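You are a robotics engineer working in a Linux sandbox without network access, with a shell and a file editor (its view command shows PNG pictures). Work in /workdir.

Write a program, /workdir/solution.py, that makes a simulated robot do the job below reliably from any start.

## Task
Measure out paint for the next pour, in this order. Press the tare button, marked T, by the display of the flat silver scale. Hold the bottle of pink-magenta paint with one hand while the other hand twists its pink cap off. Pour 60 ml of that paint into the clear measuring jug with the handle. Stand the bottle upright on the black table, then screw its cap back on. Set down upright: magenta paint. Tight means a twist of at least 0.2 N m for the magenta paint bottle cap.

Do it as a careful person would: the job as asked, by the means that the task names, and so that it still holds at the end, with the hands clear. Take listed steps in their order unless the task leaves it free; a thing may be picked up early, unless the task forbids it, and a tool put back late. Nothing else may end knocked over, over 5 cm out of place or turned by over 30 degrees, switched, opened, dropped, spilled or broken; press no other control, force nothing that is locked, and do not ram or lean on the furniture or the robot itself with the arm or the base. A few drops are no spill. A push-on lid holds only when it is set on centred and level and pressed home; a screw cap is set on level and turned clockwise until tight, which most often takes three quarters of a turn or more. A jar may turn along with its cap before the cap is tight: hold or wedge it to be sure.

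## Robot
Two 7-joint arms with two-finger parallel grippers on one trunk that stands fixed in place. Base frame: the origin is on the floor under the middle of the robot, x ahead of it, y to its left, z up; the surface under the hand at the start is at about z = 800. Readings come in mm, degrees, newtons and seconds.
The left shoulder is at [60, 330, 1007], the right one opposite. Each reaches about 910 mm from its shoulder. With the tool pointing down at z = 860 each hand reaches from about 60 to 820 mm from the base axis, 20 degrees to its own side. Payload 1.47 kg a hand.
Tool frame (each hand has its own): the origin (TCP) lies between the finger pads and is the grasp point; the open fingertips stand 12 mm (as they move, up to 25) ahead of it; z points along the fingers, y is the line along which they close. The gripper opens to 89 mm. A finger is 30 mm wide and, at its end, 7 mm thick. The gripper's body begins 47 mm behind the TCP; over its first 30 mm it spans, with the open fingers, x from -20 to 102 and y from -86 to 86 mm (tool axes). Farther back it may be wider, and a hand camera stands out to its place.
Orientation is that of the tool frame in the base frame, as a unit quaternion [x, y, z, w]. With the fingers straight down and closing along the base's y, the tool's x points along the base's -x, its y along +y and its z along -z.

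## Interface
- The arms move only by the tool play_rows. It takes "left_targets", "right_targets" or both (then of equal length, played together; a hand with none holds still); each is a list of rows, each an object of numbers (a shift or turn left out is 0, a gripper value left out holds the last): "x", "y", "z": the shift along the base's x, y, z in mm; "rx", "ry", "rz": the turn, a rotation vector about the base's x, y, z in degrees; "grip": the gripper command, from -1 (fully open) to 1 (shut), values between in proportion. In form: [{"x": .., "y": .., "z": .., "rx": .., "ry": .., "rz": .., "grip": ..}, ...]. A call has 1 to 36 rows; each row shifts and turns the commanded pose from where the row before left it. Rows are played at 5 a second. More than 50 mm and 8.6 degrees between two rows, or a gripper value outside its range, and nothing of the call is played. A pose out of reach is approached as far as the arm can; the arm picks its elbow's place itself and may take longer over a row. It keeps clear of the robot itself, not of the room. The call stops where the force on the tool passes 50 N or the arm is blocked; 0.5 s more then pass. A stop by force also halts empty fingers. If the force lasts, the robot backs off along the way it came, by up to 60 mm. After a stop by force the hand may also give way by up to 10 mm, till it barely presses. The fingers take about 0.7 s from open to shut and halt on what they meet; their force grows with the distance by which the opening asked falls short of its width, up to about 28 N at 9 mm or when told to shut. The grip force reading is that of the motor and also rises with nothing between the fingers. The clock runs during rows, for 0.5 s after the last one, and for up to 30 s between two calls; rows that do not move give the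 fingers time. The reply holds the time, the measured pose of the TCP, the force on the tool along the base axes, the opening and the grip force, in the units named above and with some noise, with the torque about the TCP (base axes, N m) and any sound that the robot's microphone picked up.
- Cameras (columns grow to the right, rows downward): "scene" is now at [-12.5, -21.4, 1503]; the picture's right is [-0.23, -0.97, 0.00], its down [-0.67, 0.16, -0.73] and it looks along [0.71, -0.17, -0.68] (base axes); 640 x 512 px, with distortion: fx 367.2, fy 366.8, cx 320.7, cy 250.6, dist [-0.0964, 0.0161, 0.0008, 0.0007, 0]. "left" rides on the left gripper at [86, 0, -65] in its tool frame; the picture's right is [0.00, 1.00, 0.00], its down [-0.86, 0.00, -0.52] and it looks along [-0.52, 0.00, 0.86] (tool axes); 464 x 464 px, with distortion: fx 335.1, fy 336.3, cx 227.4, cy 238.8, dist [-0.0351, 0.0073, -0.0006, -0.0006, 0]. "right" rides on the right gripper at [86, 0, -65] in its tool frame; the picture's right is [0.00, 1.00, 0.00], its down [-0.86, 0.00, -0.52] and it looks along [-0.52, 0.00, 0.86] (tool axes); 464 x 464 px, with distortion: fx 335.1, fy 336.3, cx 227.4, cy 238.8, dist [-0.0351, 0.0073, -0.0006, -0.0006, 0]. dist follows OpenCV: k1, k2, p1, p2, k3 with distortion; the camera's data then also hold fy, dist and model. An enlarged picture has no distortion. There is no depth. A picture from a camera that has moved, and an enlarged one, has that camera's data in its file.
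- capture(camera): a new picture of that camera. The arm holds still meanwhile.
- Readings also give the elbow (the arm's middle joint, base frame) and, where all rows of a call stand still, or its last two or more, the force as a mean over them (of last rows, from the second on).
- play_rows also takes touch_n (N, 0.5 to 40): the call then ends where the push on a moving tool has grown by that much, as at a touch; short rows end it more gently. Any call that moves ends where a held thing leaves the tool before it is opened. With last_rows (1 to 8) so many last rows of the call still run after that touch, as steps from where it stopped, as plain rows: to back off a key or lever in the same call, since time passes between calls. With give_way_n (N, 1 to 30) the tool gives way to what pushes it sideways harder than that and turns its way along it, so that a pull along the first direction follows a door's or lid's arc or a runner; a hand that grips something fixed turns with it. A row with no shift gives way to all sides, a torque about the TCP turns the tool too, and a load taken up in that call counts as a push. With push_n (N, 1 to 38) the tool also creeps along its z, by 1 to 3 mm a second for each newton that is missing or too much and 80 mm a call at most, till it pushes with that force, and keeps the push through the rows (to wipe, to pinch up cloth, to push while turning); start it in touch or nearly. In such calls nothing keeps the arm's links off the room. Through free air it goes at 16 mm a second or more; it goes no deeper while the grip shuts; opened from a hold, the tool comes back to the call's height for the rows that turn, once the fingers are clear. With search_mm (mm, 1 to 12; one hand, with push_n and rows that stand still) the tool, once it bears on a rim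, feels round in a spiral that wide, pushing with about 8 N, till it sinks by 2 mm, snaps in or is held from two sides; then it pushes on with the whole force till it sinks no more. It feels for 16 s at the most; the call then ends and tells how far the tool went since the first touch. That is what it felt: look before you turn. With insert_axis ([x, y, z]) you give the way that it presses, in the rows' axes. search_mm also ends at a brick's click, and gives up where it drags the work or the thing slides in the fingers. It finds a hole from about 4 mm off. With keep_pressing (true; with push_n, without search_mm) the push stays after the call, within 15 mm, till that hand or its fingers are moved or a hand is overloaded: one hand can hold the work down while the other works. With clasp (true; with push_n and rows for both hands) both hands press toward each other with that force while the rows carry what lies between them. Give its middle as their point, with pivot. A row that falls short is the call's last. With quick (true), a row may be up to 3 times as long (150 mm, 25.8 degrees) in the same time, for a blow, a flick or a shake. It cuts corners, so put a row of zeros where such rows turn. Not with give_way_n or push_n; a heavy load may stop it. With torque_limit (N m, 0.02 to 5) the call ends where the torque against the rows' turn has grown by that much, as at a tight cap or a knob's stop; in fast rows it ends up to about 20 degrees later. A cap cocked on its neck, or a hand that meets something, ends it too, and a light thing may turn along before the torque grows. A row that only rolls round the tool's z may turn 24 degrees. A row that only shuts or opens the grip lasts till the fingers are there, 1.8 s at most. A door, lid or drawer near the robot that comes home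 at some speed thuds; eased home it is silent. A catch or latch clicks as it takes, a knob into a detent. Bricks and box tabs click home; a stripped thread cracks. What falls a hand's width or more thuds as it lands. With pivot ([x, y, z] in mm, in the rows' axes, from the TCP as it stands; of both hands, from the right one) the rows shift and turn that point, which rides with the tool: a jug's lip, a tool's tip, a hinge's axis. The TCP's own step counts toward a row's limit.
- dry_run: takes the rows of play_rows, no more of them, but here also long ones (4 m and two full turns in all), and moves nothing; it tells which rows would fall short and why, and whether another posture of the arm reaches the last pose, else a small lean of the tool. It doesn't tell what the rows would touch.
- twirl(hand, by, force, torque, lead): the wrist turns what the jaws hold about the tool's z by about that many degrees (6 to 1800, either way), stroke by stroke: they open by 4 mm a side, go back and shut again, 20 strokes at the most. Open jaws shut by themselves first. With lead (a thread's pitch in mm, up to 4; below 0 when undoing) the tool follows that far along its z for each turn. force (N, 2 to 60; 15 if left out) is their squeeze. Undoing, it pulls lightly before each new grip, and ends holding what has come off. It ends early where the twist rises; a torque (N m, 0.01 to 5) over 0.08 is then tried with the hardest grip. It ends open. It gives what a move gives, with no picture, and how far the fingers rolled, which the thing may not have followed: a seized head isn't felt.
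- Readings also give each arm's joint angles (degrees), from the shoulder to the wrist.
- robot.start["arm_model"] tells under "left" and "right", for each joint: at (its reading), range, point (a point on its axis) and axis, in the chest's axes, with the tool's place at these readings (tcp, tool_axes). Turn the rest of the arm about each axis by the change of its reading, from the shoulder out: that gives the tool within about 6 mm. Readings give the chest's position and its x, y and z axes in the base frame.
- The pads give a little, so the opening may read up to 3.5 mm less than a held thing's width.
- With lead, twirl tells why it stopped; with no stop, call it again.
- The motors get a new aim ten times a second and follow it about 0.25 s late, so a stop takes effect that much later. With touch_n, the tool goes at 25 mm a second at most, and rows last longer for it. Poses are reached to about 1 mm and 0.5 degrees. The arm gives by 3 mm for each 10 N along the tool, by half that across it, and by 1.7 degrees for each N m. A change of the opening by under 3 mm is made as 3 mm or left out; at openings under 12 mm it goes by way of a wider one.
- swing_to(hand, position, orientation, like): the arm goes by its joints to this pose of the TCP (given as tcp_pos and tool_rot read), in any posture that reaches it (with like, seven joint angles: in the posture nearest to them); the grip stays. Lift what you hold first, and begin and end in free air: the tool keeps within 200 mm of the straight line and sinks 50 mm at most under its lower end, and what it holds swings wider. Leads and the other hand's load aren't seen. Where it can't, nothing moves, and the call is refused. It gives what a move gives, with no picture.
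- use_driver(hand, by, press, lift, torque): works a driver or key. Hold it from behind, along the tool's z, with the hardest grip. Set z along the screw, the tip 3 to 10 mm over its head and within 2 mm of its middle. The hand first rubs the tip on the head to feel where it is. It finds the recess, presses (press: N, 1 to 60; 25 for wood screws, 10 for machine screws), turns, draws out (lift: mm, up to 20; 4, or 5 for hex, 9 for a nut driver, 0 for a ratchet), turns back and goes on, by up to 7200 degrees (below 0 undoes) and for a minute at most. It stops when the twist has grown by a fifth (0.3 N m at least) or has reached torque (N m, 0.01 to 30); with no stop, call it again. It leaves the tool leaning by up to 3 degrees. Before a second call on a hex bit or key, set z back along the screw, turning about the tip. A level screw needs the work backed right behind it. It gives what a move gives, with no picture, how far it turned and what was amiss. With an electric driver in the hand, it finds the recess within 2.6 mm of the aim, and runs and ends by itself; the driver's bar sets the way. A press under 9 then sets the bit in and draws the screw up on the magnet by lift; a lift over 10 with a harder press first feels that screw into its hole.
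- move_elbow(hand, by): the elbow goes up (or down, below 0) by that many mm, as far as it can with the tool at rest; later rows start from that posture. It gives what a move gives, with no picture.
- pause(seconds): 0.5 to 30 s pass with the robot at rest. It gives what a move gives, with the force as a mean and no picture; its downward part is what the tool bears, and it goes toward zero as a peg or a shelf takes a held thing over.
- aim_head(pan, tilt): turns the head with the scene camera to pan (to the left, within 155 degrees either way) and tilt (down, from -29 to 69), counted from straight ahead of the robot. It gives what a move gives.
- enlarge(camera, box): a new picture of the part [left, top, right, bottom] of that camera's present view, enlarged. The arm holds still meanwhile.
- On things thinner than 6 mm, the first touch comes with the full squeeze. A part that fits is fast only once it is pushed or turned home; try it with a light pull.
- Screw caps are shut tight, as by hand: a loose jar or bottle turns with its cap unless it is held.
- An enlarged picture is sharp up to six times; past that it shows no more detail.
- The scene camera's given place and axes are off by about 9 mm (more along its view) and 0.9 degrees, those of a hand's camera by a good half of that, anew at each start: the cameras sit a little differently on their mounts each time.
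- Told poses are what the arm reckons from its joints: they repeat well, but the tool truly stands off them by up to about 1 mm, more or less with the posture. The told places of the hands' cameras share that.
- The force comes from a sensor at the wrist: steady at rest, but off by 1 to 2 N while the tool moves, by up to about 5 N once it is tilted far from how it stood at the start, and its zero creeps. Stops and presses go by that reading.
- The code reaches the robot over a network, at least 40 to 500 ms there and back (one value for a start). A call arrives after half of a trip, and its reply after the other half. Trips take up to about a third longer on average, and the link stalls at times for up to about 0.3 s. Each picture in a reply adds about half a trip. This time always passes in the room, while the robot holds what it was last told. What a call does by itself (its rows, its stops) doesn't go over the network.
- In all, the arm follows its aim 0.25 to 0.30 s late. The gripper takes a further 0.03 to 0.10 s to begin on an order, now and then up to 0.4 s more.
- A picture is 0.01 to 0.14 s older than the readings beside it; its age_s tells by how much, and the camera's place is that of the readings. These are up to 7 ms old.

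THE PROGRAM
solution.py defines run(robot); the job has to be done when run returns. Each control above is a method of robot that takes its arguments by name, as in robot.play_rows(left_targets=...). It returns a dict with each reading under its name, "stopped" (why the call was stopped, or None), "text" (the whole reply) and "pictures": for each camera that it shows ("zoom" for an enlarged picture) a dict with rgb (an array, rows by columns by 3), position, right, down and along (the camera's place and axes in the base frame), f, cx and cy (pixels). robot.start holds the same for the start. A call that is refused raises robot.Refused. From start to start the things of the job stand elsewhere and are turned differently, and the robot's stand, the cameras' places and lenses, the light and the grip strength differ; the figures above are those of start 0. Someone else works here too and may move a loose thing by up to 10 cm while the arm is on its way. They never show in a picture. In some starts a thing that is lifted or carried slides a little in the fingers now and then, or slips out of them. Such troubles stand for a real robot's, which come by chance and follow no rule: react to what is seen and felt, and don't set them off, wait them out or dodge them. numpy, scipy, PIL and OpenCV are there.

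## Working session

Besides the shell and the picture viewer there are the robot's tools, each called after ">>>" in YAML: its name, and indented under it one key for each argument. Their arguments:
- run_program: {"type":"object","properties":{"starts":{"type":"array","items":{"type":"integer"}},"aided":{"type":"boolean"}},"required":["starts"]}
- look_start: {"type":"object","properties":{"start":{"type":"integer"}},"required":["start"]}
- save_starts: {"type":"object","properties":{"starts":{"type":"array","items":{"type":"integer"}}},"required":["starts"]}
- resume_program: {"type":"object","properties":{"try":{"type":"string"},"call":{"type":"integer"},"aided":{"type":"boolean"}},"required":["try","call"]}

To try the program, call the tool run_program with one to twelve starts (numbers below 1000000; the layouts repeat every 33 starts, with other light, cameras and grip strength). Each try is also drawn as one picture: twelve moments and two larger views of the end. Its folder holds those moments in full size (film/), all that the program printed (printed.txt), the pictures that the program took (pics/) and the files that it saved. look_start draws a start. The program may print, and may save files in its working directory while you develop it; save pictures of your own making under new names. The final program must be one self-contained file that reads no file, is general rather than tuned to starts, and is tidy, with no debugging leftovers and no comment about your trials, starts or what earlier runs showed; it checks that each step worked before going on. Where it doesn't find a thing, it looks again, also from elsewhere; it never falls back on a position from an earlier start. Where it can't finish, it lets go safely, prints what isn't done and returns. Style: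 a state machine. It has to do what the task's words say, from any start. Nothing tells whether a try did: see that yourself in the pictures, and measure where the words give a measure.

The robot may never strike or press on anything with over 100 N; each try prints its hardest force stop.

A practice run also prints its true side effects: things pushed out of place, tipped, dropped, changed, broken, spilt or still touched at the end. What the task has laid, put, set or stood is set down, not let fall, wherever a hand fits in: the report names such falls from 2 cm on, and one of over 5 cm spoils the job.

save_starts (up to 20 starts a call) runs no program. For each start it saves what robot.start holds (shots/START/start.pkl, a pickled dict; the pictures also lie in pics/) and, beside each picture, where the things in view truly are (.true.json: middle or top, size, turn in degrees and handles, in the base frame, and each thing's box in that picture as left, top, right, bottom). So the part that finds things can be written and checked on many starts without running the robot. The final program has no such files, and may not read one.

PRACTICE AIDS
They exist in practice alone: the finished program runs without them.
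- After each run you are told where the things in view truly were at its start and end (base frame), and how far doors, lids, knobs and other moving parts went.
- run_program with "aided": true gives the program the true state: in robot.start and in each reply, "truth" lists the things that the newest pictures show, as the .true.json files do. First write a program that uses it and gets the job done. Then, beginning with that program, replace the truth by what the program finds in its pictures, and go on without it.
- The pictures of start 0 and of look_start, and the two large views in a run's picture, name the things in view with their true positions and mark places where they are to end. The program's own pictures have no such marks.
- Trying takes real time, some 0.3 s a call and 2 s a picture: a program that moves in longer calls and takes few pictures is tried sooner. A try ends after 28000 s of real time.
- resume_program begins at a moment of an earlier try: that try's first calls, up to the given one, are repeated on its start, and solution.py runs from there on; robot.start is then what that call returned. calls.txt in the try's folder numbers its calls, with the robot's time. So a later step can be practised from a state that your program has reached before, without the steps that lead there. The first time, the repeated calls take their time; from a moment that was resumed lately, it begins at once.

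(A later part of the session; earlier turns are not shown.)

```bash
cd /workdir; cat dev/wrap.py dev/x4.py dev/build.sh dev/lg.sh dev/pourlog.py dev/mont.py; ls runs | tail -30; python3 dev/pourlog.py 026_start1
```

```text
# ---- development wrapper: logs every call, with a hard call budget
import sys as _sys
np.set_printoptions(precision=1, suppress=True, linewidth=200)
_LOG = open("log.txt", "w", buffering=1)
def _log(*a): print(*a, file=_LOG)
class _Budget(BaseException): pass
_call = Link.call
_count = [0]
_jug = [None]
def _logged(self, name, **k):
    _count[0] += 1
    if _count[0] > 900: raise _Budget()
    r = _call(self, name, **k)
    who, f = [], _sys._getframe(1)
    while f and f.f_code.co_name != "run": who.append(f.f_code.co_name); f = f.f_back
    who = ">".join([w for w in who[::-1] if w not in ("play", "_fn", "move", "look", "enlarge")][:3])
    hand = k.get("hand") or ("left" if "left_targets" in k else "right" if "right_targets" in k else None)
    line = f"{_count[0]} t={self.readings['t']} {who} {name}"
    if hand:
        line += f" {hand[0].upper()} p={r[hand+'_tcp_pos']} w={r[hand+'_gripper_width']} g={r[hand+'_grasp_force']} F={r[hand+'_ft_force']} q={[round(v) for v in r[hand+'_joint angles']]} el={[round(v) for v in r[hand+'_elbow']]}"
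    if r.get("stopped"): line += " STOP " + r["stopped"][:110]
    for l in r["text"].split("\n"):
        if l.startswith(("heard", "fingers rolled", "the left tool went")) or "short" in l: line += " | " + l[:150]
    for t in r.get("truth", []):
        if t["name"] == "measuring jug" and t["centre"] != _jug[0]: _jug[0] = t["centre"]; line += f" [JUG {t['centre']}]"
        if "magenta" in t["name"]: line += f" [{t['name'][-3:]} {t['centre']} tilt {t.get('tilt')}]"
    _log(line)
    return r
Link.call = _logged
def _trace(name):
    f = globals()[name]
    def _fn(*a, **k):
        v = f(*a, **k); _log("     ", name, "->", v); return v
    globals()[name] = _fn
for _n in ("read_display", "find_jug", "find_button", "find_cap", "find_foot", "find_paint", "cap_lower_edge"): _trace(_n)
_tip = Job.tip
def _fn(self, tilt):
    _log(f"      TILT {tilt:.1f}"); return _tip(self, tilt)
Job.tip = _fn
_loc = Hand.locate
def _fn(self, *a, **k):
    v = _loc(self, *a, **k); _log("   LOCATE ->", v); return v
Hand.locate = _fn
_print = print
def print(*a, **k):
    _print(*a, **k)
    if "file" not in k: _print("PRINT", *a, file=_LOG)
_run = run
def run(robot):
    try: _run(robot)
    except _Budget: print("BUDGET EXCEEDED")

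# fault injection, chosen by layout
_FAULTS = {(305,21):"drop_lay", (499,-52):"drop_neck", (314,-178):"drop_back", (526,-169):"cap_moved", (345,-113):"bottle_moved",
           (364,-121):"open_moved", (385,-170):"jug_overlap", (411,-130):"drop_pick", (347,-57):"drop_lay", (344,53):"drop_back", (442,31):"drop_neck"}
_F = [None]
def _stack():
    who, f = [], _sys._getframe(1)
    while f: who.append(f.f_code.co_name); f = f.f_back
    return who
_play = Hand.play
def _inj(self, rows, **o):
    st, k = _stack(), None
    if self.name == "left" and "move" in st:
        if _F[0] == "drop_lay" and "lay_cap_down" in st: k = 1
        if _F[0] == "drop_neck" and "lay_cap_down" in st: rows = [{}, {}] + rows; k = 0
        if _F[0] == "drop_back" and "set_cap_on" in st and len(rows) > 5: k = 2
        if _F[0] == "drop_pick" and "pick_cap_up" in st and "go_to_height" in st and "take_cap" not in st: k = 1
    if k is not None:
        _F[0] = None
        _play(self, [dict(r, **({"grip": -0.1} if i == k else {})) for i, r in enumerate(rows[:k + 3])])
        _play(self, [{"grip": 1.0}]); return "left the tool"
    return _play(self, rows, **o)
Hand.play = _inj
_lay = Job.lay_cap_down
def lay_cap_down(self):
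    if _F[0] != "cap_moved": return _lay(self)
    _F[0] = None; b = self.bench; self.bench = b + (60, -75, 0); nxt = _lay(self); self.bench = b; self.cap = self.cap - (60, -75, 0); return nxt
Job.lay_cap_down = lay_cap_down
_fetch = Job.fetch_bottle
def fetch_bottle(self):
    if _F[0] != "bottle_moved": return _fetch(self)
    _F[0] = None; b = self.bench; self.bench = b + (-20, -80, 0); nxt = _fetch(self); self.bench = b; return nxt
Job.fetch_bottle = fetch_bottle
_stand = Job.stand_bottle
def stand_bottle(self):
    if _F[0] != "open_moved": return _stand(self)
    _F[0] = None; b = self.bench; self.bench = b + (-65, 60, 0); nxt = _stand(self); self.bench = b; return nxt
Job.stand_bottle = stand_bottle
_ov = Job.jug_overlap
def jug_overlap(self):
    if _F[0] == "jug_overlap" and "aim_at_jug" in _stack(): _F[0] = None; return 20
    return _ov(self)
Job.jug_overlap = jug_overlap
_run2 = run
def run(robot):
    c = [t["centre"] for t in robot.start["truth"] if t["name"] == "magenta paint bottle"][0]
    _F[0] = _FAULTS.get((round(c[0]), round(c[1]))); print("FAULT", _F[0]); _run2(robot)
#!/bin/bash
cd /workdir; cat src/a_head.py src/b_vision.py src/c_motion.py src/d_job.py > dev/clean.py
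if [ "$1" = clean ]; then cp dev/clean.py solution.py; else cat dev/clean.py dev/wrap.py $2 > solution.py; fi
python3 -c "import ast;ast.parse(open('solution.py').read())" && wc -l solution.py
#!/bin/bash
# lg.sh RUN from to : compact log
sed -n "$2,$3p" /workdir/runs/$1/log.txt | sed -E 's/ el=\[[^]]*\]//; s/, /,/g; s/play_rows //; s/stopped in row/row/; s/the force on the tool changed by as much as was asked.*/touch/' | cut -c1-${4:-190}
import re,sys
for d in sys.argv[1:]:
    out=[];t=None;q=None
    for l in open(f'/workdir/runs/{d}/log.txt'):
        m=re.match(r'\d+ t=([\d.]+) (\S+)',l)
        if m: t=float(m.group(1)); who=m.group(2)
        m=re.search(r'TILT ([\d.]+)',l)
        if m: q=float(m.group(1))
        m=re.search(r'\[tle \[.*?\] tilt (\d+)',l)
        if m and 'TILT' not in open(f'/workdir/runs/{d}/log.txt').read(): q=int(m.group(1))
        m=re.search(r'read_display -> (\S+)',l)
        if m and who.startswith('pour'): out.append((t,q,m.group(1),'*' if 'rest' in who else ''))
    if not out: continue
    k=next((i for i,o in enumerate(out) if o[2] not in('0','None')),len(out))
    print(d,f't0={out[0][0]} n={len(out)}:',' '.join(f"{o[3]}{o[1]}°:{o[2]}" for o in out[max(0,k-2):]),f'tend={out[-1][0]}')
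import cv2,numpy as np,sys
def mont(files,out,cols=3,h=512,label=True):
    ims=[]
    for f in files:
        im=cv2.imread(f) if isinstance(f,str) else f
        s=h/im.shape[0]; im=cv2.resize(im,None,fx=s,fy=s,interpolation=cv2.INTER_AREA if s<1 else cv2.INTER_CUBIC)
        if label and isinstance(f,str): cv2.putText(im,'/'.join(f.split('/')[-3:]).replace('pics/','').replace('.png',''),(4,14),0,0.45,(0,255,255),1)
        ims.append(im)
    w=max(i.shape[1] for i in ims)
    ims=[np.pad(i,((0,h-i.shape[0]),(0,w-i.shape[1]),(0,0))) for i in ims]
    while len(ims)%cols: ims.append(np.zeros_like(ims[0]))
    cv2.imwrite(out,np.vstack([np.hstack(ims[r:r+cols]) for r in range(0,len(ims),cols)]),[1,90] if out.endswith('jpg') else [])
if __name__=='__main__':
    mont(sys.argv[3:],'/workdir/dev/m.jpg',int(sys.argv[1]),int(sys.argv[2]))
019_start27
020_start18
021_start17
022_start1
022_start2
022_start3
022_start4
023_start28
023_start3
023_start30
023_start31
024_start28
025_start28
025_start31
025_start34
025_start35
025_start36
025_start37
025_start38
025_start39
025_start40
025_start41
026_start1
026_start13
026_start15
026_start16
026_start19
026_start2
026_start20
026_start4
026_start1 t0=200.6 n=61: 78.0°:0 80.0°:0 82.0°:5 82.3°:13 81.9°:19 81.9°:23 82.4°:25 83.4°:29 83.8°:33 84.2°:37 84.7°:42 84.8°:45 85.2°:49 85.4°:52 85.3°:54 85.3°:57 85.2°:59 84.8°:60 84.8°:61 84.9°:56 *69.9°:57 *69.9°:57 *69.9°:57 82.9°:57 83.3°:57 83.7°:57 84.1°:57 84.5°:57 84.9°:57 85.3°:57 85.7°:57 86.1°:57 86.5°:57 86.9°:57 87.3°:57 87.7°:57 88.1°:57 88.5°:57 88.9°:57 89.3°:57 89.7°:59 *74.7°:65 *74.7°:65 *74.7°:65 tend=287.9
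```

```bash
cd /workdir; python3 dev/pourlog.py $(ls runs | grep -E '^0(19|2[0-9])') | sed -E 's/°//g' | awk '{printf "%s %s:", $1,$3; n=NF; s=(n-17>4)?n-17:4; for(i=s;i<n;i++) printf " %s",$i; print ""}'
```

```text
019_start13 n=43:: 82.8:36 83.2:40 83.5:44 83.6:47 83.7:50 83.7:53 83.6:55 83.5:56 83.7:57 84.0:59 83.9:61 83.6:61 83.7:62 84.1:60 *69.1:59 *69.1:59 *69.1:59
019_start15 n=40:: 83.5:26 83.9:30 84.4:34 85.0:38 85.6:42 86.0:46 86.3:50 86.3:53 86.3:57 86.0:59 85.7:61 85.6:61 85.8:62 86.2:59 *71.2:58 *71.2:58 *71.2:58
019_start16 n=47:: 85.9:45 85.9:48 85.9:51 85.9:53 85.9:55 85.9:57 85.8:58 85.8:60 85.6:61 85.5:61 85.8:62 86.2:62 86.5:63 86.9:64 *71.9:60 *71.9:60 *71.9:60
019_start17 n=52:: 83.9:60 84.0:55 *69.0:56 *69.0:56 *69.0:56 82.0:56 82.4:56 82.8:56 83.2:56 83.6:56 84.0:56 84.4:57 84.8:58 84.9:59 *69.9:60 *69.9:60 *69.9:60
019_start18 n=52:: 88.8:53 88.6:55 88.5:57 88.3:58 88.2:59 88.2:60 88.2:61 88.2:62 88.2:62 88.5:63 88.8:63 89.1:64 89.4:64 89.7:65 *74.7:61 *74.7:61 *74.7:61
019_start19 n=49:: 88.1:47 87.9:49 87.9:51 88.2:53 88.3:55 88.2:56 88.3:58 88.3:60 87.9:61 87.8:61 88.1:62 88.4:62 88.8:63 89.1:64 *74.1:60 *74.1:60 *74.1:60
019_start20 n=43:: 83.4:35 83.8:40 83.9:43 84.4:47 84.5:51 84.4:53 84.3:55 84.4:57 84.3:58 84.3:60 84.2:61 84.1:61 84.5:62 84.9:57 *69.9:58 *69.9:58 *69.9:58
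019_start21 n=56:: 83.5:62 83.5:62 83.8:57 *68.8:57 *68.8:57 *68.8:57 81.8:57 82.2:57 82.6:57 83.0:57 83.4:58 83.7:58 84.1:59 84.4:60 *69.4:60 *69.4:60 *69.4:60
019_start23 n=47:: 84.2:46 84.2:49 84.1:52 84.0:54 83.8:56 83.7:57 83.8:58 83.9:59 84.0:60 84.0:61 84.1:62 84.1:62 84.4:63 84.8:64 *69.8:60 *69.8:60 *69.8:60
019_start24 n=46:: 88.7:38 89.0:42 89.3:45 89.7:48 89.9:51 90.0:54 89.9:57 89.5:58 89.4:60 89.3:61 89.2:61 89.6:62 90.0:62 90.4:58 *75.4:59 *75.4:59 *75.4:59
019_start25 n=42:: 82.8:35 83.3:39 83.7:43 84.1:47 84.2:51 84.2:54 84.0:56 83.9:57 84.1:59 84.2:60 84.1:61 84.3:62 84.5:63 84.6:64 *69.6:60 *69.6:60 *69.6:60
019_start27 n=49:: 85.7:49 85.8:52 85.6:54 85.5:56 85.3:57 85.3:58 85.5:59 85.6:60 85.6:61 85.7:62 85.7:63 85.8:63 86.1:64 86.5:65 *71.5:61 *71.5:61 *71.5:61Traceback (most recent call last):
  File "/workdir/dev/pourlog.py", line 4, in <module>
    for l in open(f'/workdir/runs/{d}/log.txt'):
             ~~~~^^^^^^^^^^^^^^^^^^^^^^^^^^^^^^
FileNotFoundError: [Errno 2] No such file or directory: '/workdir/runs/020_start18/log.txt'
```

```bash
cd /workdir; ls runs/026_start15 runs/026_start15/film; grep -n "PRINT\|lay_cap" runs/026_start15/log.txt | sed -E 's/ el=\[[^]]*\]//; s/, /,/g; s/play_rows //' | cut -c1-260 | head -40; cat runs/026_start15/printed.txt
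```

```text
runs/026_start15:
calls.txt
film
film.png
log.txt
pics
printed.txt
solution.py

runs/026_start15/film:
00_0s.png
01_39s.png
02_62s.png
03_99s.png
04_139s.png
05_202s.png
06_272s.png
07_374s.png
08_535s.png
09_663s.png
10_709s.png
11_760s.png
1:PRINT FAULT bottle_moved
95:PRINT hold bottle: the bottle isn't at its place
173:138 t=236.3 lay_cap_down>lay_cap_down>_inj L p=[339.6,223.8,984.0] w=38.1 g=27.7 F=[-0.3,-0.1,-0.3] q=[14,-35,6,145,4,70,127] [tle [372.0,25.0,868.0] tilt 0] [cap [340.0,224.0,965.0] tilt 0]
174:139 t=238.1 lay_cap_down>lay_cap_down>_inj L p=[340.4,222.9,872.6] w=0.0 g=20.1 F=[-0.2,-0.1,-0.2] q=[15,-26,7,158,4,47,128] STOP stopped in row 6 (left hand): the held thing left the tool; the commanded pose is now the measured one [tle [372.0,25.0,868.0]
175:PRINT lay cap down: the cap slipped from the fingers
176:140 t=239.8 lay_cap_down>lay_cap_down>open L p=[340.4,222.9,872.2] w=58.1 g=0.1 F=[-0.1,-0.1,-0.3] q=[15,-26,7,159,4,47,128] [tle [372.0,25.0,868.0] tilt 0] [cap [329.0,248.0,807.0] tilt 180]
177:141 t=242.4 lay_cap_down>lay_cap_down>go_to_height L p=[340.5,222.8,1119.4] w=58.1 g=0.2 F=[-0.2,-0.4,-0.3] q=[13,-34,5,122,3,91,128] [tle [372.0,25.0,868.0] tilt 0] [cap [329.0,248.0,807.0] tilt 180]
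178:142 t=242.4 lay_cap_down>lay_cap_down>cap_sits capture [tle [372.0,25.0,868.0] tilt 0] [cap [329.0,248.0,807.0] tilt 180]
364:PRINT The scale shows 61 g of paint.
423:PRINT set cap on: the cap didn't sink over the neck
424:286 t=433.8 lay_cap_down>lay_cap_down>_inj L p=[340.5,223.8,979.2] w=37.1 g=26.3 F=[-0.6,-0.3,-0.4] q=[47,-38,-22,146,-14,70,-46] [tle [374.0,23.0,868.0] tilt 0] [cap [341.0,222.0,960.0] tilt 180]
425:287 t=435.8 lay_cap_down>lay_cap_down>_inj L p=[342.4,223.3,851.4] w=37.1 g=26.4 F=[-0.4,-0.1,-0.3] q=[46,-25,-28,160,-16,44,-47] [tle [374.0,23.0,868.0] tilt 0] [cap [343.0,222.0,831.0] tilt 180]
426:288 t=438.7 lay_cap_down>lay_cap_down>feel_towards L p=[341.7,222.1,827.4] w=37.1 g=25.7 F=[-0.4,0.1,0.1] q=[47,-20,-29,161,-16,38,-48] STOP stopped in row 11 (left hand): the force on the tool changed by as much as was asked; the commanded pose now l [tle
427:289 t=440.1 lay_cap_down>lay_cap_down>open L p=[341.7,222.1,827.4] w=58.5 g=0.0 F=[-0.3,-0.2,-0.5] q=[47,-20,-29,161,-16,38,-48] [tle [374.0,23.0,868.0] tilt 0] [cap [342.0,221.0,807.0] tilt 180]
428:290 t=442.9 lay_cap_down>lay_cap_down>go_to_height L p=[341.0,223.1,1120.2] w=58.5 g=0.1 F=[-0.6,0.0,-0.5] q=[47,-36,-17,122,-10,92,-48] [tle [374.0,23.0,868.0] tilt 0] [cap [342.0,221.0,807.0] tilt 180]
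429:291 t=442.9 lay_cap_down>lay_cap_down>cap_sits capture [tle [374.0,23.0,868.0] tilt 0] [cap [342.0,221.0,807.0] tilt 180]
465:PRINT set cap on: the cap didn't sink over the neck
466:320 t=506.3 lay_cap_down>lay_cap_down>_inj L p=[341.0,222.4,978.7] w=36.7 g=27.5 F=[-0.7,-0.2,-0.5] q=[43,-36,-18,146,-12,70,-48] [tle [374.0,23.0,868.0] tilt 0] [cap [341.0,221.0,959.0] tilt 180]
467:321 t=509.0 lay_cap_down>lay_cap_down>_inj L p=[342.1,224.3,852.3] w=36.7 g=27.8 F=[-0.5,0.1,-0.5] q=[42,-24,-23,160,-14,44,-49] [tle [374.0,23.0,868.0] tilt 0] [cap [342.0,223.0,833.0] tilt 180]
468:322 t=512.0 lay_cap_down>lay_cap_down>feel_towards L p=[342.1,222.7,827.0] w=36.7 g=27.9 F=[-0.6,0.1,0.2] q=[43,-20,-24,161,-13,38,-50] STOP stopped in row 11 (left hand): the force on the tool changed by as much as was asked; the commanded pose now l [tle
469:323 t=513.4 lay_cap_down>lay_cap_down>open L p=[342.0,222.8,827.0] w=58.5 g=0.0 F=[-0.5,0.0,-0.5] q=[43,-20,-24,161,-13,38,-50] [tle [374.0,23.0,868.0] tilt 0] [cap [342.0,221.0,807.0] tilt 180]
470:324 t=516.4 lay_cap_down>lay_cap_down>go_to_height L p=[342.5,223.1,1120.6] w=58.5 g=0.0 F=[-0.6,0.0,-0.7] q=[43,-34,-15,121,-8,92,-50] [tle [374.0,23.0,868.0] tilt 0] [cap [342.0,221.0,807.0] tilt 180]
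471:325 t=516.4 lay_cap_down>lay_cap_down>cap_sits capture [tle [374.0,23.0,868.0] tilt 0] [cap [342.0,221.0,807.0] tilt 180]
509:PRINT screw cap on: the cap isn't on the neck
550:PRINT pick cap up: the cap wasn't between the fingers
589:PRINT pick cap up: the cap wasn't between the fingers
628:PRINT pick cap up: the cap wasn't between the fingers
637:PRINT pick cap up: it was tried too often
642:PRINT Not done: screw the cap back on
FAULT bottle_moved
hold bottle: the bottle isn't at its place
lay cap down: the cap slipped from the fingers
The scale shows 61 g of paint.
set cap on: the cap didn't sink over the neck
set cap on: the cap didn't sink over the neck
screw cap on: the cap isn't on the neck
pick cap up: the cap wasn't between the fingers
pick cap up: the cap wasn't between the fingers
pick cap up: the cap wasn't between the fingers
pick cap up: it was tried too often
Not done: screw the cap back on
```

```bash
cd /workdir; python3 dev/pourlog.py $(for d in $(ls runs | grep -E '^02[0-9]'); do [ -f runs/$d/log.txt ] && echo $d; done) | sed -E 's/°//g' | awk '{printf "%s %s:", $1,$3; n=NF; s=(n-17>4)?n-17:4; for(i=s;i<n;i++) printf " %s",$i; print ""}'; ls runs/026_start15/pics | wc -l; ls runs/026_start15/pics | grep left.png | tr '\n' ' '; cat start0/pics/000_scene.true.json 2>/dev/null | head -5; ls shots | head -3
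```

```text
023_start28 n=41:: 83.7:29 84.4:33 84.9:37 85.5:42 85.7:46 85.9:49 86.2:53 86.1:55 86.1:58 85.9:60 85.6:61 85.6:62 85.8:62 86.3:57 *71.3:59 *71.3:59 *71.3:59
023_start3 n=44:: 81.9:44 82.0:48 82.0:50 82.1:53 82.2:55 82.1:56 82.3:58 82.4:60 82.1:61 82.0:62 82.1:63 82.3:63 82.7:64 83.0:65 *68.0:61 *68.0:61 *68.0:61
023_start30 n=45:: 84.4:42 84.5:45 84.9:48 85.1:51 85.1:53 85.1:55 85.1:57 85.0:58 85.0:60 84.8:61 84.7:62 84.8:62 85.1:63 85.5:58 *70.5:59 *70.5:59 *70.5:59
025_start28 n=41:: 83.9:29 84.3:33 84.8:38 85.2:41 85.9:45 86.3:50 86.2:53 86.1:56 86.0:58 85.8:60 85.7:61 85.7:62 85.8:63 86.0:58 *71.0:59 *71.0:59 *71.0:59
025_start31 n=43:: 86.6:35 87.2:38 88.0:43 88.3:47 88.5:52 88.4:55 88.3:57 88.3:59 88.2:61 88.1:62 88.2:63 88.5:63 89.0:64 89.4:66 *74.4:62 *74.4:62 *74.4:62
025_start34 n=44:: 85.4:39 85.7:43 86.0:47 86.1:50 86.2:53 86.2:55 86.2:57 86.3:58 86.4:60 86.3:61 86.3:62 86.5:63 86.7:63 87.1:65 *72.1:61 *72.1:61 *72.1:61
025_start35 n=43:: 87.7:30 88.3:35 88.7:40 89.1:44 89.5:48 89.7:51 89.8:55 89.7:57 89.5:59 89.4:60 89.5:61 89.7:62 89.9:63 90.1:64 *75.1:60 *75.1:60 *75.1:60
025_start36 n=46:: 88.1:42 88.5:46 88.7:49 88.9:52 89.0:55 88.9:57 88.7:59 88.6:60 88.6:61 88.7:62 88.9:63 89.1:63 89.5:64 89.9:65 *74.9:61 *74.9:61 *74.9:61
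025_start37 n=46:: 83.1:44 83.4:47 83.6:50 83.6:53 83.4:55 83.2:57 83.0:58 83.0:59 83.1:60 83.1:60 83.4:61 83.7:61 84.1:63 84.2:64 *69.2:59 *69.2:59 *69.2:59
025_start38 n=35:: 78.8:12 78.9:18 79.4:24 79.9:29 80.4:33 81.2:38 81.8:44 82.1:48 82.4:53 82.4:56 82.3:59 82.1:61 82.1:62 82.3:57 *67.3:58 *67.3:58 *67.3:58
025_start39 n=46:: 87.5:40 87.8:43 88.3:47 88.4:51 88.2:53 88.2:56 88.0:57 88.0:59 87.9:60 87.8:61 87.9:62 88.0:62 88.4:63 88.8:64 *73.8:60 *73.8:60 *73.8:60
025_start40 n=52:: 85.3:60 85.3:61 85.4:61 85.8:57 *70.8:57 *70.8:57 *70.8:57 83.8:57 84.2:57 84.6:57 85.0:57 85.4:57 85.8:58 86.2:59 *71.2:60 *71.2:60 *71.2:60
025_start41 n=44:: 86.8:34 87.3:38 87.7:41 88.4:45 88.6:49 88.6:53 88.4:55 88.2:57 88.2:58 88.3:60 88.3:61 88.3:62 88.4:61 89.5:57 *74.5:58 *74.5:58 *74.5:58
026_start1 n=61:: 84.5:57 84.9:57 85.3:57 85.7:57 86.1:57 86.5:57 86.9:57 87.3:57 87.7:57 88.1:57 88.5:57 88.9:57 89.3:57 89.7:59 *74.7:65 *74.7:65 *74.7:65
026_start13 n=45:: 83.7:44 83.5:48 83.3:50 83.4:53 83.4:54 83.6:56 83.7:57 83.8:59 83.7:60 83.5:61 83.6:62 83.8:62 84.2:63 84.6:64 *69.6:60 *69.6:60 *69.6:60
026_start15 n=42:: 84.7:33 85.1:38 85.5:42 85.9:47 86.0:51 85.9:54 85.9:56 85.9:58 85.9:60 85.8:61 85.8:62 86.0:62 86.5:63 86.9:64 *71.9:61 *71.9:61 *71.9:61
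026_start16 n=46:: 85.2:42 85.6:45 85.9:48 86.1:51 86.1:53 86.1:56 85.9:57 85.8:59 85.7:60 85.6:61 85.6:61 86.0:62 86.3:63 86.4:64 *71.4:59 *71.4:59 *71.4:59
026_start19 n=49:: 87.9:46 88.0:48 88.2:50 88.5:53 88.4:55 88.2:57 88.1:58 88.0:59 88.1:60 88.2:61 88.2:62 88.2:62 88.6:63 88.9:64 *73.9:59 *73.9:59 *73.9:59
026_start2 n=42:: 83.3:35 83.8:39 84.2:43 84.6:47 84.8:50 84.9:54 84.7:56 84.5:59 84.3:60 84.1:61 84.3:62 84.4:62 84.9:63 85.3:64 *70.3:59 *70.3:59 *70.3:59
026_start20 n=44:: 83.5:40 84.1:44 84.3:47 84.4:50 84.5:53 84.4:55 84.3:57 84.3:59 84.0:60 83.9:61 84.0:61 84.4:62 84.8:63 84.9:64 *69.9:59 *69.9:59 *69.9:59
026_start4 n=45:: 83.9:40 84.5:44 84.6:48 84.6:51 84.6:53 84.6:56 84.4:57 84.3:58 84.5:59 84.6:60 84.7:61 84.8:62 84.9:63 84.9:64 *69.9:59 *69.9:59 *69.9:59
250
000_left.png 145_left.png 147_left.png 149_left.png 153_left.png 294_left.png 296_left.png 298_left.png 300_left.png 304_left.png 332_left.png 334_left.png 337_left.png 341_left.png 369_left.png 371_left.png 373_left.png 378_left.png 410_left.png 412_left.png 414_left.png 417_left.png 419_left.png 421_left.png 426_left.png 440_left.png 442_left.png 444_left.png 447_left.png 449_left.png 451_left.png 456_left.png 470_left.png 472_left.png 474_left.png 477_left.png 479_left.png 481_left.png 486_left.png 0
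1
10
```

```bash
cd /workdir; grep -n "pour>" runs/026_start1/log.txt | sed -E 's/ el=\[[^]]*\]//; s/ q=\[[^]]*\]//; s/, /,/g; s/play_rows //' | grep " R " | awk 'NR>15' | cut -c1-200 | tail -48
```

```text
224:152 t=225.3 pour>run_paint>tip R p=[420.3,-444.1,1040.2] w=53.2 g=26.4 F=[-2.0,-0.6,-1.4] [tle [429.0,-441.0,1042.0] tilt 80] [cap [365.0,305.0,807.0] tilt 180]
228:154 t=226.6 pour>run_paint>tip R p=[420.4,-444.1,1039.6] w=53.2 g=26.3 F=[-2.1,-0.6,-1.6] [tle [429.0,-441.0,1041.0] tilt 82] [cap [365.0,305.0,807.0] tilt 180]
232:156 t=227.8 pour>run_paint>tip R p=[419.5,-443.7,1040.2] w=53.2 g=26.7 F=[-2.1,-0.4,-1.9] [tle [428.0,-441.0,1041.0] tilt 82] [cap [365.0,305.0,807.0] tilt 180]
236:158 t=229.0 pour>run_paint>tip R p=[420.8,-444.3,1039.9] w=53.2 g=26.7 F=[-2.1,-0.7,-1.5] [tle [429.0,-441.0,1041.0] tilt 82] [cap [365.0,305.0,807.0] tilt 180]
240:160 t=230.3 pour>run_paint>tip R p=[420.8,-444.3,1040.0] w=53.2 g=26.4 F=[-1.9,-0.4,-1.2] [tle [429.0,-441.0,1041.0] tilt 82] [cap [365.0,305.0,807.0] tilt 180]
244:162 t=231.5 pour>run_paint>tip R p=[419.4,-443.6,1039.7] w=53.2 g=26.7 F=[-1.9,-0.6,-1.5] [tle [428.0,-441.0,1041.0] tilt 83] [cap [365.0,305.0,807.0] tilt 180]
248:164 t=232.7 pour>run_paint>tip R p=[420.4,-444.1,1040.7] w=53.2 g=25.9 F=[-1.8,-0.7,-1.5] [tle [429.0,-441.0,1042.0] tilt 83] [cap [365.0,305.0,807.0] tilt 180]
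252:166 t=234.0 pour>run_paint>tip R p=[420.4,-444.3,1039.4] w=53.2 g=26.5 F=[-1.9,-0.7,-1.7] [tle [429.0,-441.0,1040.0] tilt 84] [cap [365.0,305.0,807.0] tilt 180]
256:168 t=235.2 pour>run_paint>tip R p=[421.0,-443.3,1040.4] w=53.2 g=26.4 F=[-1.8,-0.7,-1.4] [tle [430.0,-440.0,1041.0] tilt 85] [cap [365.0,305.0,807.0] tilt 180]
260:170 t=236.4 pour>run_paint>tip R p=[420.3,-444.8,1040.2] w=53.2 g=26.4 F=[-1.8,-0.6,-1.6] [tle [429.0,-442.0,1041.0] tilt 85] [cap [365.0,305.0,807.0] tilt 180]
264:172 t=237.7 pour>run_paint>tip R p=[419.7,-443.1,1039.9] w=53.2 g=26.6 F=[-1.9,-0.6,-1.2] [tle [429.0,-440.0,1041.0] tilt 85] [cap [365.0,305.0,807.0] tilt 180]
268:174 t=238.9 pour>run_paint>tip R p=[420.4,-444.3,1039.4] w=53.2 g=26.6 F=[-1.9,-1.0,-1.2] [tle [429.0,-441.0,1040.0] tilt 85] [cap [365.0,305.0,807.0] tilt 180]
272:176 t=240.1 pour>run_paint>tip R p=[420.3,-444.5,1040.1] w=53.2 g=26.3 F=[-2.0,-0.5,-1.4] [tle [429.0,-441.0,1041.0] tilt 85] [cap [365.0,305.0,807.0] tilt 180]
276:178 t=241.3 pour>run_paint>tip R p=[420.9,-443.6,1040.1] w=53.2 g=26.3 F=[-1.7,-0.6,-0.9] [tle [430.0,-440.0,1041.0] tilt 85] [cap [365.0,305.0,807.0] tilt 180]
280:180 t=242.6 pour>run_paint>tip R p=[420.4,-443.6,1040.9] w=53.2 g=25.9 F=[-2.3,-0.8,-1.5] [tle [430.0,-441.0,1041.0] tilt 86] [cap [365.0,305.0,807.0] tilt 180]
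284:182 t=243.8 pour>run_paint>tip R p=[421.1,-444.0,1039.2] w=53.2 g=26.4 F=[-2.0,-0.8,-1.1] [tle [430.0,-441.0,1040.0] tilt 85] [cap [365.0,305.0,807.0] tilt 180]
288:184 t=245.0 pour>run_paint>tip R p=[420.5,-445.0,1040.0] w=53.2 g=26.4 F=[-1.9,-0.8,-1.1] [tle [429.0,-442.0,1041.0] tilt 85] [cap [365.0,305.0,807.0] tilt 180]
292:186 t=246.3 pour>run_paint>tip R p=[420.0,-443.5,1039.9] w=53.2 g=25.8 F=[-1.9,-0.6,-1.4] [tle [429.0,-440.0,1041.0] tilt 85] [cap [365.0,305.0,807.0] tilt 180]
296:188 t=247.5 pour>run_paint>tip R p=[421.0,-444.0,1040.7] w=53.2 g=25.9 F=[-1.8,-0.4,-1.2] [tle [430.0,-441.0,1041.0] tilt 85] [cap [365.0,305.0,807.0] tilt 180]
300:190 t=249.2 pour>tip>_inj R p=[420.3,-443.6,1039.4] w=53.2 g=26.3 F=[-2.2,-0.6,-1.1] [tle [429.0,-441.0,1042.0] tilt 70] [cap [365.0,305.0,807.0] tilt 180]
311:197 t=257.9 pour>run_paint>tip R p=[420.2,-443.7,1040.4] w=53.2 g=26.6 F=[-1.9,-0.3,-0.9] [tle [429.0,-441.0,1042.0] tilt 83] [cap [365.0,305.0,807.0] tilt 180]
315:199 t=259.1 pour>run_paint>tip R p=[420.3,-444.0,1040.0] w=53.2 g=26.2 F=[-2.1,-0.8,-1.2] [tle [429.0,-441.0,1041.0] tilt 84] [cap [365.0,305.0,807.0] tilt 180]
319:201 t=260.4 pour>run_paint>tip R p=[420.3,-443.9,1039.9] w=53.2 g=26.4 F=[-2.2,-0.6,-1.3] [tle [429.0,-441.0,1041.0] tilt 84] [cap [365.0,305.0,807.0] tilt 180]
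323:203 t=261.6 pour>run_paint>tip R p=[420.1,-444.0,1039.8] w=53.2 g=27.1 F=[-1.9,-0.7,-1.2] [tle [429.0,-441.0,1041.0] tilt 84] [cap [365.0,305.0,807.0] tilt 180]
327:205 t=262.9 pour>run_paint>tip R p=[421.3,-444.3,1040.6] w=53.2 g=26.5 F=[-1.9,-0.1,-1.0] [tle [430.0,-441.0,1042.0] tilt 84] [cap [365.0,305.0,807.0] tilt 180]
331:207 t=264.1 pour>run_paint>tip R p=[420.4,-444.2,1040.1] w=53.2 g=26.5 F=[-1.7,-0.7,-1.3] [tle [429.0,-441.0,1041.0] tilt 85] [cap [365.0,305.0,807.0] tilt 180]
335:209 t=265.3 pour>run_paint>tip R p=[420.5,-444.3,1039.6] w=53.2 g=26.2 F=[-1.9,-0.5,-1.1] [tle [429.0,-441.0,1040.0] tilt 85] [cap [365.0,305.0,807.0] tilt 180]
339:211 t=266.5 pour>run_paint>tip R p=[420.4,-444.4,1040.2] w=53.2 g=26.3 F=[-2.1,-0.6,-1.1] [tle [429.0,-441.0,1041.0] tilt 86] [cap [365.0,305.0,807.0] tilt 180]
343:213 t=267.8 pour>run_paint>tip R p=[421.0,-443.7,1039.5] w=53.2 g=26.2 F=[-2.1,-0.7,-1.3] [tle [430.0,-440.0,1040.0] tilt 86] [cap [365.0,305.0,807.0] tilt 180]
347:215 t=269.0 pour>run_paint>tip R p=[420.9,-443.7,1039.7] w=53.2 g=27.0 F=[-1.8,-0.7,-1.2] [tle [430.0,-441.0,1040.0] tilt 86] [cap [365.0,305.0,807.0] tilt 180]
351:217 t=270.4 pour>run_paint>tip R p=[419.8,-443.5,1040.4] w=53.2 g=26.6 F=[-2.0,-0.6,-0.8] [tle [429.0,-441.0,1041.0] tilt 87] [cap [365.0,305.0,807.0] tilt 180]
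355:219 t=271.6 pour>run_paint>tip R p=[421.0,-444.4,1040.3] w=53.2 g=26.0 F=[-1.9,-0.5,-1.3] [tle [430.0,-441.0,1041.0] tilt 87] [cap [365.0,305.0,807.0] tilt 180]
359:221 t=272.9 pour>run_paint>tip R p=[421.0,-444.4,1040.1] w=53.2 g=26.3 F=[-2.1,-0.9,-0.9] [tle [430.0,-441.0,1040.0] tilt 88] [cap [365.0,305.0,807.0] tilt 180]
363:223 t=274.1 pour>run_paint>tip R p=[421.5,-443.0,1039.6] w=53.2 g=26.3 F=[-1.8,-0.7,-1.2] [tle [430.0,-440.0,1040.0] tilt 88] [cap [365.0,305.0,807.0] tilt 180]
367:225 t=275.3 pour>run_paint>tip R p=[421.0,-444.4,1040.0] w=53.2 g=26.0 F=[-2.1,-0.6,-1.2] [tle [430.0,-441.0,1040.0] tilt 88] [cap [365.0,305.0,807.0] tilt 180]
371:227 t=276.7 pour>run_paint>tip R p=[421.0,-444.5,1039.9] w=53.2 g=26.5 F=[-1.9,-0.6,-1.2] [tle [430.0,-441.0,1040.0] tilt 89] [cap [365.0,305.0,807.0] tilt 180]
375:229 t=277.9 pour>run_paint>tip R p=[421.5,-443.4,1040.5] w=53.2 g=26.4 F=[-1.9,-0.7,-1.2] [tle [431.0,-440.0,1041.0] tilt 89] [cap [365.0,305.0,807.0] tilt 180]
379:231 t=279.1 pour>run_paint>tip R p=[421.5,-443.4,1040.1] w=53.2 g=25.9 F=[-2.1,-0.4,-1.2] [tle [431.0,-440.0,1040.0] tilt 90] [cap [365.0,305.0,807.0] tilt 180]
383:233 t=280.8 pour>tip>_inj R p=[420.0,-444.3,1039.2] w=53.2 g=26.7 F=[-1.9,-0.8,-1.1] [tle [429.0,-441.0,1042.0] tilt 75] [cap [365.0,305.0,807.0] tilt 180]
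395:240 t=289.9 pour>tip>_inj R p=[433.9,-443.3,1040.8] w=53.2 g=26.1 F=[-2.2,-0.6,-1.1] [tle [440.0,-440.0,1047.0] tilt 45] [cap [365.0,305.0,807.0] tilt 180]
397:241 t=291.4 pour>tip>_inj R p=[405.2,-444.8,1039.2] w=53.2 g=26.0 F=[-1.9,-1.1,-1.3] [tle [409.0,-442.0,1048.0] tilt 25] [cap [365.0,305.0,807.0] tilt 180]
399:242 t=293.2 pour>tip>_inj R p=[378.9,-447.6,1040.7] w=53.2 g=26.5 F=[-1.9,-0.5,-1.3] [tle [379.0,-445.0,1050.0] tilt 0] [cap [365.0,305.0,807.0] tilt 180]
```

```bash
cd /workdir; python3 dev/mont.py 4 400 runs/026_start15/pics/{294,296,298,300}_left.png runs/026_start16/pics/$(ls runs/026_start16/pics | grep left.png | tail -4 | head -1) runs/026_start16/pics/$(ls runs/026_start16/pics | grep left.png | tail -3 | head -1) runs/026_start16/pics/$(ls runs/026_start16/pics | grep left.png | tail -2 | head -1) runs/026_start16/pics/$(ls runs/026_start16/pics | grep left.png | tail -1)
```

```text
(no output)
```

View /workdir/dev/m.jpg

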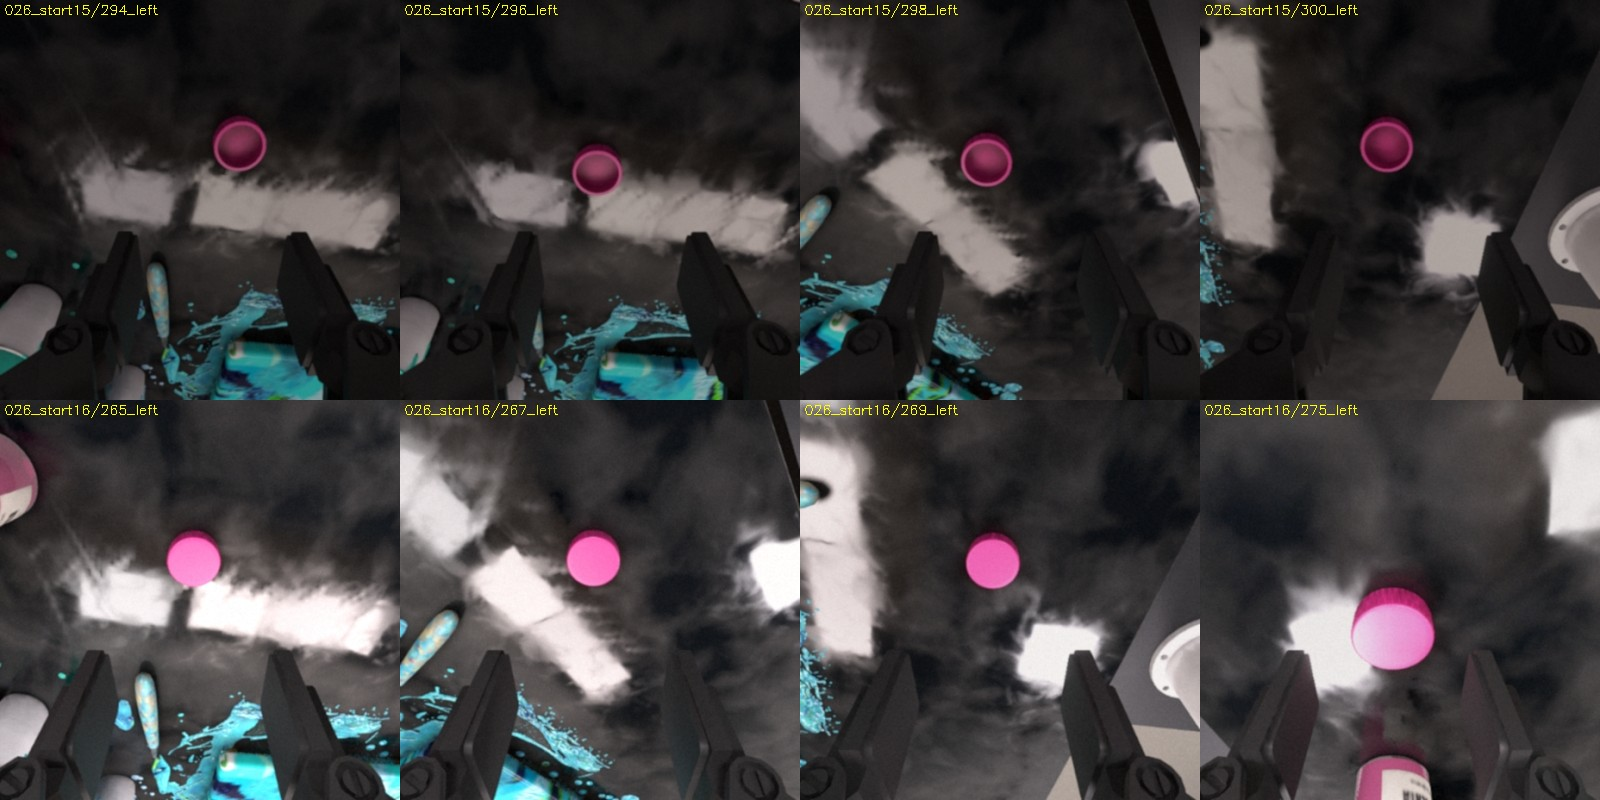

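```bash
cd /workdir; dev/lg.sh 026_start15 492 552 230 | grep -v "capture\|aim_head"
```

```text
340 t=540.4 pick_cap_up>take_cap>move_exactly L p=[340.6,221.9,826.9] w=58.5 g=0.0 F=[-0.6,-0.2,-0.7] q=[42,-20,-22,161,-12,38,-50] [tle [374.0,23.0,868.0] tilt 0] [cap [342.0,221.0,807.0] tilt 180]
341 t=542.2 pick_cap_up>take_cap>shut L p=[340.7,221.9,827.0] w=36.7 g=28.1 F=[-0.6,-0.2,-0.7] q=[42,-20,-22,161,-12,38,-50] [tle [374.0,23.0,868.0] tilt 0] [cap [341.0,221.0,808.0] tilt 180]
342 t=545.2 pick_cap_up>go_to_height>_inj L p=[339.6,222.0,982.9] w=36.7 g=27.0 F=[-0.7,-0.1,-0.5] q=[42,-37,-17,145,-11,71,-49] [tle [374.0,23.0,868.0] tilt 0] [cap [340.0,221.0,964.0] tilt 180]
343 t=548.5 set_cap_on>_inj L p=[372.4,24.1,984.6] w=36.7 g=27.9 F=[-0.5,-0.1,-0.8] q=[51,-7,-6,121,-1,65,-35] [tle [374.0,24.0,868.0] tilt 0] [cap [373.0,23.0,965.0] tilt 180]
344 t=549.5 set_cap_on>move_exactly>_inj L p=[371.7,22.8,984.5] w=36.7 g=28.4 F=[-0.6,-0.1,-0.8] q=[51,-7,-6,121,-1,65,-35] [tle [374.0,24.0,868.0] tilt 0] [cap [372.0,22.0,965.0] tilt 180]
345 t=550.5 set_cap_on>move_exactly>_inj L p=[372.3,24.1,983.4] w=36.7 g=28.1 F=[-0.7,0.0,-0.6] q=[51,-7,-6,122,-1,65,-35] [tle [374.0,24.0,868.0] tilt 0] [cap [373.0,23.0,964.0] tilt 180]
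346 t=551.6 set_cap_on>move_exactly>_inj L p=[371.7,22.7,984.6] w=36.7 g=27.7 F=[-0.7,0.0,-0.6] q=[51,-7,-6,121,-1,65,-35] [tle [374.0,24.0,868.0] tilt 0] [cap [372.0,22.0,965.0] tilt 180]
347 t=552.8 set_cap_on>move_exactly>_inj L p=[373.4,23.6,983.5] w=36.7 g=28.0 F=[-0.5,-0.1,-0.6] q=[51,-6,-6,121,-1,65,-35] [tle [374.0,24.0,868.0] tilt 0] [cap [373.0,23.0,964.0] tilt 180]
348 t=557.4 set_cap_on>_inj L p=[371.9,23.8,962.4] w=36.7 g=27.2 F=[-0.5,-0.3,0.2] q=[50,-6,-6,124,-1,62,-35] STOP row 19 (left hand): touch
349 t=574.8 set_cap_on>_inj L p=[371.4,17.7,962.1] w=36.7 g=27.6 F=[2.5,0.2,7.8] q=[50,-5,-4,124,-1,61,-34] | the left tool went since the first touch: [-0.9,-5.9,0.1] [tle [373.0,23.0,868.0] tilt 1] [cap [372.0,17.0,943.0] tilt 1
      cap_lower_edge -> 156
351 t=595.3 screw_cap_on>twirl twirl L p=[364.4,24.5,959.5] w=0.0 g=22.6 F=[-0.5,0.1,-0.5] q=[40,-6,5,125,0,61,25] STOP the grip shut on nothing | fingers rolled: 120.0 [tle [374.0,23.0,868.0] tilt 0] [cap [356.0,87.0,807.0] tilt 
352 t=596.7 screw_cap_on>leave_cap>open L p=[364.5,24.4,959.1] w=57.5 g=0.1 F=[-0.4,0.0,-0.6] q=[40,-6,5,125,0,61,25] [tle [374.0,23.0,868.0] tilt 0] [cap [356.0,87.0,807.0] tilt 180]
353 t=598.7 screw_cap_on>leave_cap>go_to_height L p=[364.7,23.8,1009.8] w=57.5 g=0.0 F=[-0.5,0.2,-0.4] q=[40,-8,5,119,1,70,25] [tle [374.0,23.0,868.0] tilt 0] [cap [356.0,87.0,807.0] tilt 180]
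      cap_lower_edge -> 421
PRINT screw cap on: the cap isn't on the neck
355 t=600.8 look_for_cap>park>go_to_height L p=[364.4,24.2,1120.4] w=57.5 g=0.1 F=[-0.3,-0.3,-0.7] q=[39,-8,6,100,1,88,25] [tle [374.0,24.0,868.0] tilt 0] [cap [356.0,87.0,807.0] tilt 180]
356 t=604.8 look_for_cap>park>swing swing_to L p=[329.8,299.7,1199.8] w=57.5 g=0.1 F=[-0.4,0.0,-0.6] q=[31,-34,-14,107,-8,106,-133] [tle [374.0,24.0,868.0] tilt 0] [cap [356.0,87.0,807.0] tilt 180]
357 t=606.0 look_for_cap>release_bottle>stand_bottle R p=[372.2,21.0,858.0] w=88.4 g=0.0 F=[0.6,-1.5,-1.6] q=[16,28,1,136,96,88,-164] [tle [374.0,24.0,867.0] tilt 0] [cap [356.0,87.0,807.0] tilt 180]
358 t=607.6 look_for_cap>release_bottle>stand_bottle R p=[382.1,-38.0,857.7] w=88.4 g=0.1 F=[0.6,-1.5,-1.2] q=[11,28,-3,137,88,92,-165] [tle [374.0,24.0,867.0] tilt 0] [cap [356.0,87.0,807.0] tilt 180]
359 t=608.7 look_for_cap>release_bottle>open R p=[382.3,-37.7,857.5] w=88.4 g=0.1 F=[0.5,-1.5,-1.2] q=[11,28,-3,137,88,92,-165] [tle [374.0,24.0,867.0] tilt 0] [cap [356.0,87.0,807.0] tilt 180]
360 t=611.2 look_for_cap>release_bottle>go_to_height R p=[382.1,-37.9,1121.5] w=88.7 g=0.0 F=[0.4,-1.2,-1.3] q=[10,-13,-3,139,88,92,-126] [tle [374.0,24.0,867.0] tilt 0] [cap [356.0,87.0,807.0] tilt 180]
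361 t=614.8 look_for_cap>park>swing swing_to R p=[300.1,-520.3,1130.0] w=88.4 g=0.1 F=[-0.7,0.1,-0.3] q=[57,-67,-40,114,-42,119,-145] [tle [374.0,24.0,867.0] tilt 0] [cap [356.0,87.0,807.0] tilt 180]
      find_cap -> [335.9 100.7 815. ]
364 t=618.5 pick_cap_up>_inj L p=[336.1,100.7,1200.4] w=57.5 g=0.1 F=[-0.5,0.2,-0.6] q=[36,-17,3,96,1,102,-111] [tle [374.0,24.0,867.0] tilt 0] [cap [356.0,87.0,807.0] tilt 180]
365 t=620.8 pick_cap_up>locate>_inj L p=[336.1,100.3,947.2] w=57.5 g=0.1 F=[-0.7,-0.1,-0.5] q=[36,-20,3,140,1,60,-111] [tle [374.0,24.0,867.0] tilt 0] [cap [356.0,87.0,807.0] tilt 180]
366 t=621.9 pick_cap_up>locate>face L p=[336.2,100.8,947.4] w=57.5 g=0.2 F=[-0.5,0.0,-0.7] q=[40,-20,0,141,0,60,-131] [tle [374.0,24.0,867.0] tilt 0] [cap [356.0,87.0,807.0] tilt 180]
      find_cap -> [339.2  91.4 815. ]
368 t=624.0 pick_cap_up>locate>face L p=[336.2,100.6,947.3] w=57.5 g=0.0 F=[-0.4,0.0,-0.8] q=[33,-20,6,141,3,60,-87] [tle [374.0,24.0,867.0] tilt 0] [cap [356.0,87.0,807.0] tilt 180]
      find_cap -> [340.7  79.9 815. ]
370 t=625.9 pick_cap_up>locate>face L p=[336.2,100.8,946.9] w=57.5 g=0.1 F=[-0.5,0.3,-0.7] q=[26,-21,13,141,5,60,-45] [tle [374.0,24.0,867.0] tilt 0] [cap [356.0,87.0,807.0] tilt 180]
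      find_cap -> [349.9  72.9 815. ]
372 t=627.4 pick_cap_up>locate>_inj L p=[349.7,72.7,948.0] w=57.5 g=0.0 F=[-0.6,0.0,-0.8] q=[26,-15,15,135,4,59,-42] [tle [374.0,24.0,867.0] tilt 0] [cap [356.0,87.0,807.0] tilt 180]
373 t=629.4 pick_cap_up>locate>face L p=[349.9,72.9,947.8] w=57.5 g=0.4 F=[-0.5,0.0,0.2] q=[37,-15,4,136,2,59,-130] [tle [374.0,23.0,867.0] tilt 0] [cap [356.0,87.0,807.0] tilt 180]
      find_cap -> [339.1  89.9 815. ]
375 t=631.5 pick_cap_up>locate>face L p=[349.4,72.7,947.6] w=57.5 g=0.0 F=[-0.3,0.1,-0.9] q=[31,-15,9,135,3,59,-86] [tle [375.0,23.0,867.0] tilt 0] [cap [356.0,87.0,807.0] tilt 180]
      find_cap -> [341.2  79.  815. ]
377 t=633.3 pick_cap_up>locate>face L p=[349.4,72.8,948.4] w=57.5 g=0.1 F=[-0.7,0.0,-0.7] q=[26,-15,14,135,5,60,-43] [tle [375.0,23.0,867.0] tilt 0] [cap [356.0,87.0,807.0] tilt 180]
      find_cap -> [350.1  71.6 815. ]
   LOCATE -> [353.8  86.4 815. ]
379 t=637.2 pick_cap_up>face>_inj L p=[349.5,72.7,947.9] w=57.5 g=0.0 F=[-0.5,0.1,-0.7] q=[2,-18,37,135,13,60,137] [tle [376.0,23.0,867.0] tilt 0] [cap [356.0,87.0,807.0] tilt 180]
380 t=638.2 pick_cap_up>take_cap>open L p=[349.4,72.7,947.9] w=57.5 g=0.0 F=[-0.5,0.1,-0.7] q=[2,-18,37,135,13,60,136] [tle [376.0,23.0,867.0] tilt 0] [cap [356.0,87.0,807.0] tilt 180]
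381 t=639.2 pick_cap_up>take_cap>_inj L p=[354.3,86.6,948.1] w=57.5 g=0.0 F=[-0.7,-0.1,-0.8] q=[2,-19,35,136,13,61,134] [tle [376.0,23.0,867.0] tilt 0] [cap [356.0,87.0,807.0] tilt 180]
382 t=646.0 pick_cap_up>take_cap>feel_towards L p=[353.8,86.6,861.1] w=57.5 g=0.0 F=[-0.4,0.1,-0.5] q=[0,-9,39,144,10,44,138] [tle [376.0,23.0,867.0] tilt 0] [cap [356.0,87.0,807.0] tilt 180]
      find_cap -> [355.8 103.3 816. ]
384 t=648.2 pick_cap_up>take_cap>feel_towards L p=[354.5,86.6,853.2] w=57.5 g=0.1 F=[-0.8,0.4,-0.1] q=[0,-8,40,144,9,42,139] STOP row 5 (left hand): touch
385 t=649.8 pick_cap_up>take_cap>go_to_height L p=[353.8,86.4,948.4] w=57.5 g=0.1 F=[-0.6,0.0,-0.8] q=[2,-19,35,136,13,61,134] [tle [376.0,23.0,867.0] tilt 0] [cap [356.0,87.0,807.0] tilt 180]
PRINT pick cap up: the cap wasn't between the fingers
386 t=651.8 look_for_cap>park>go_to_height L p=[354.5,87.0,1119.4] w=57.5 g=0.1 F=[-0.4,0.0,-0.9] q=[0,-21,30,110,11,89,135] [tle [376.0,23.0,867.0] tilt 0] [cap [356.0,87.0,807.0] tilt 180]
387 t=658.0 look_for_cap>park>swing swing_to L p=[329.9,300.0,1199.9] w=57.5 g=0.0 F=[-0.5,0.0,-0.8] q=[32,-35,-14,107,-8,106,-132] [tle [376.0,23.0,867.0] tilt 0] [cap [356.0,87.0,807.0] tilt 180]
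```

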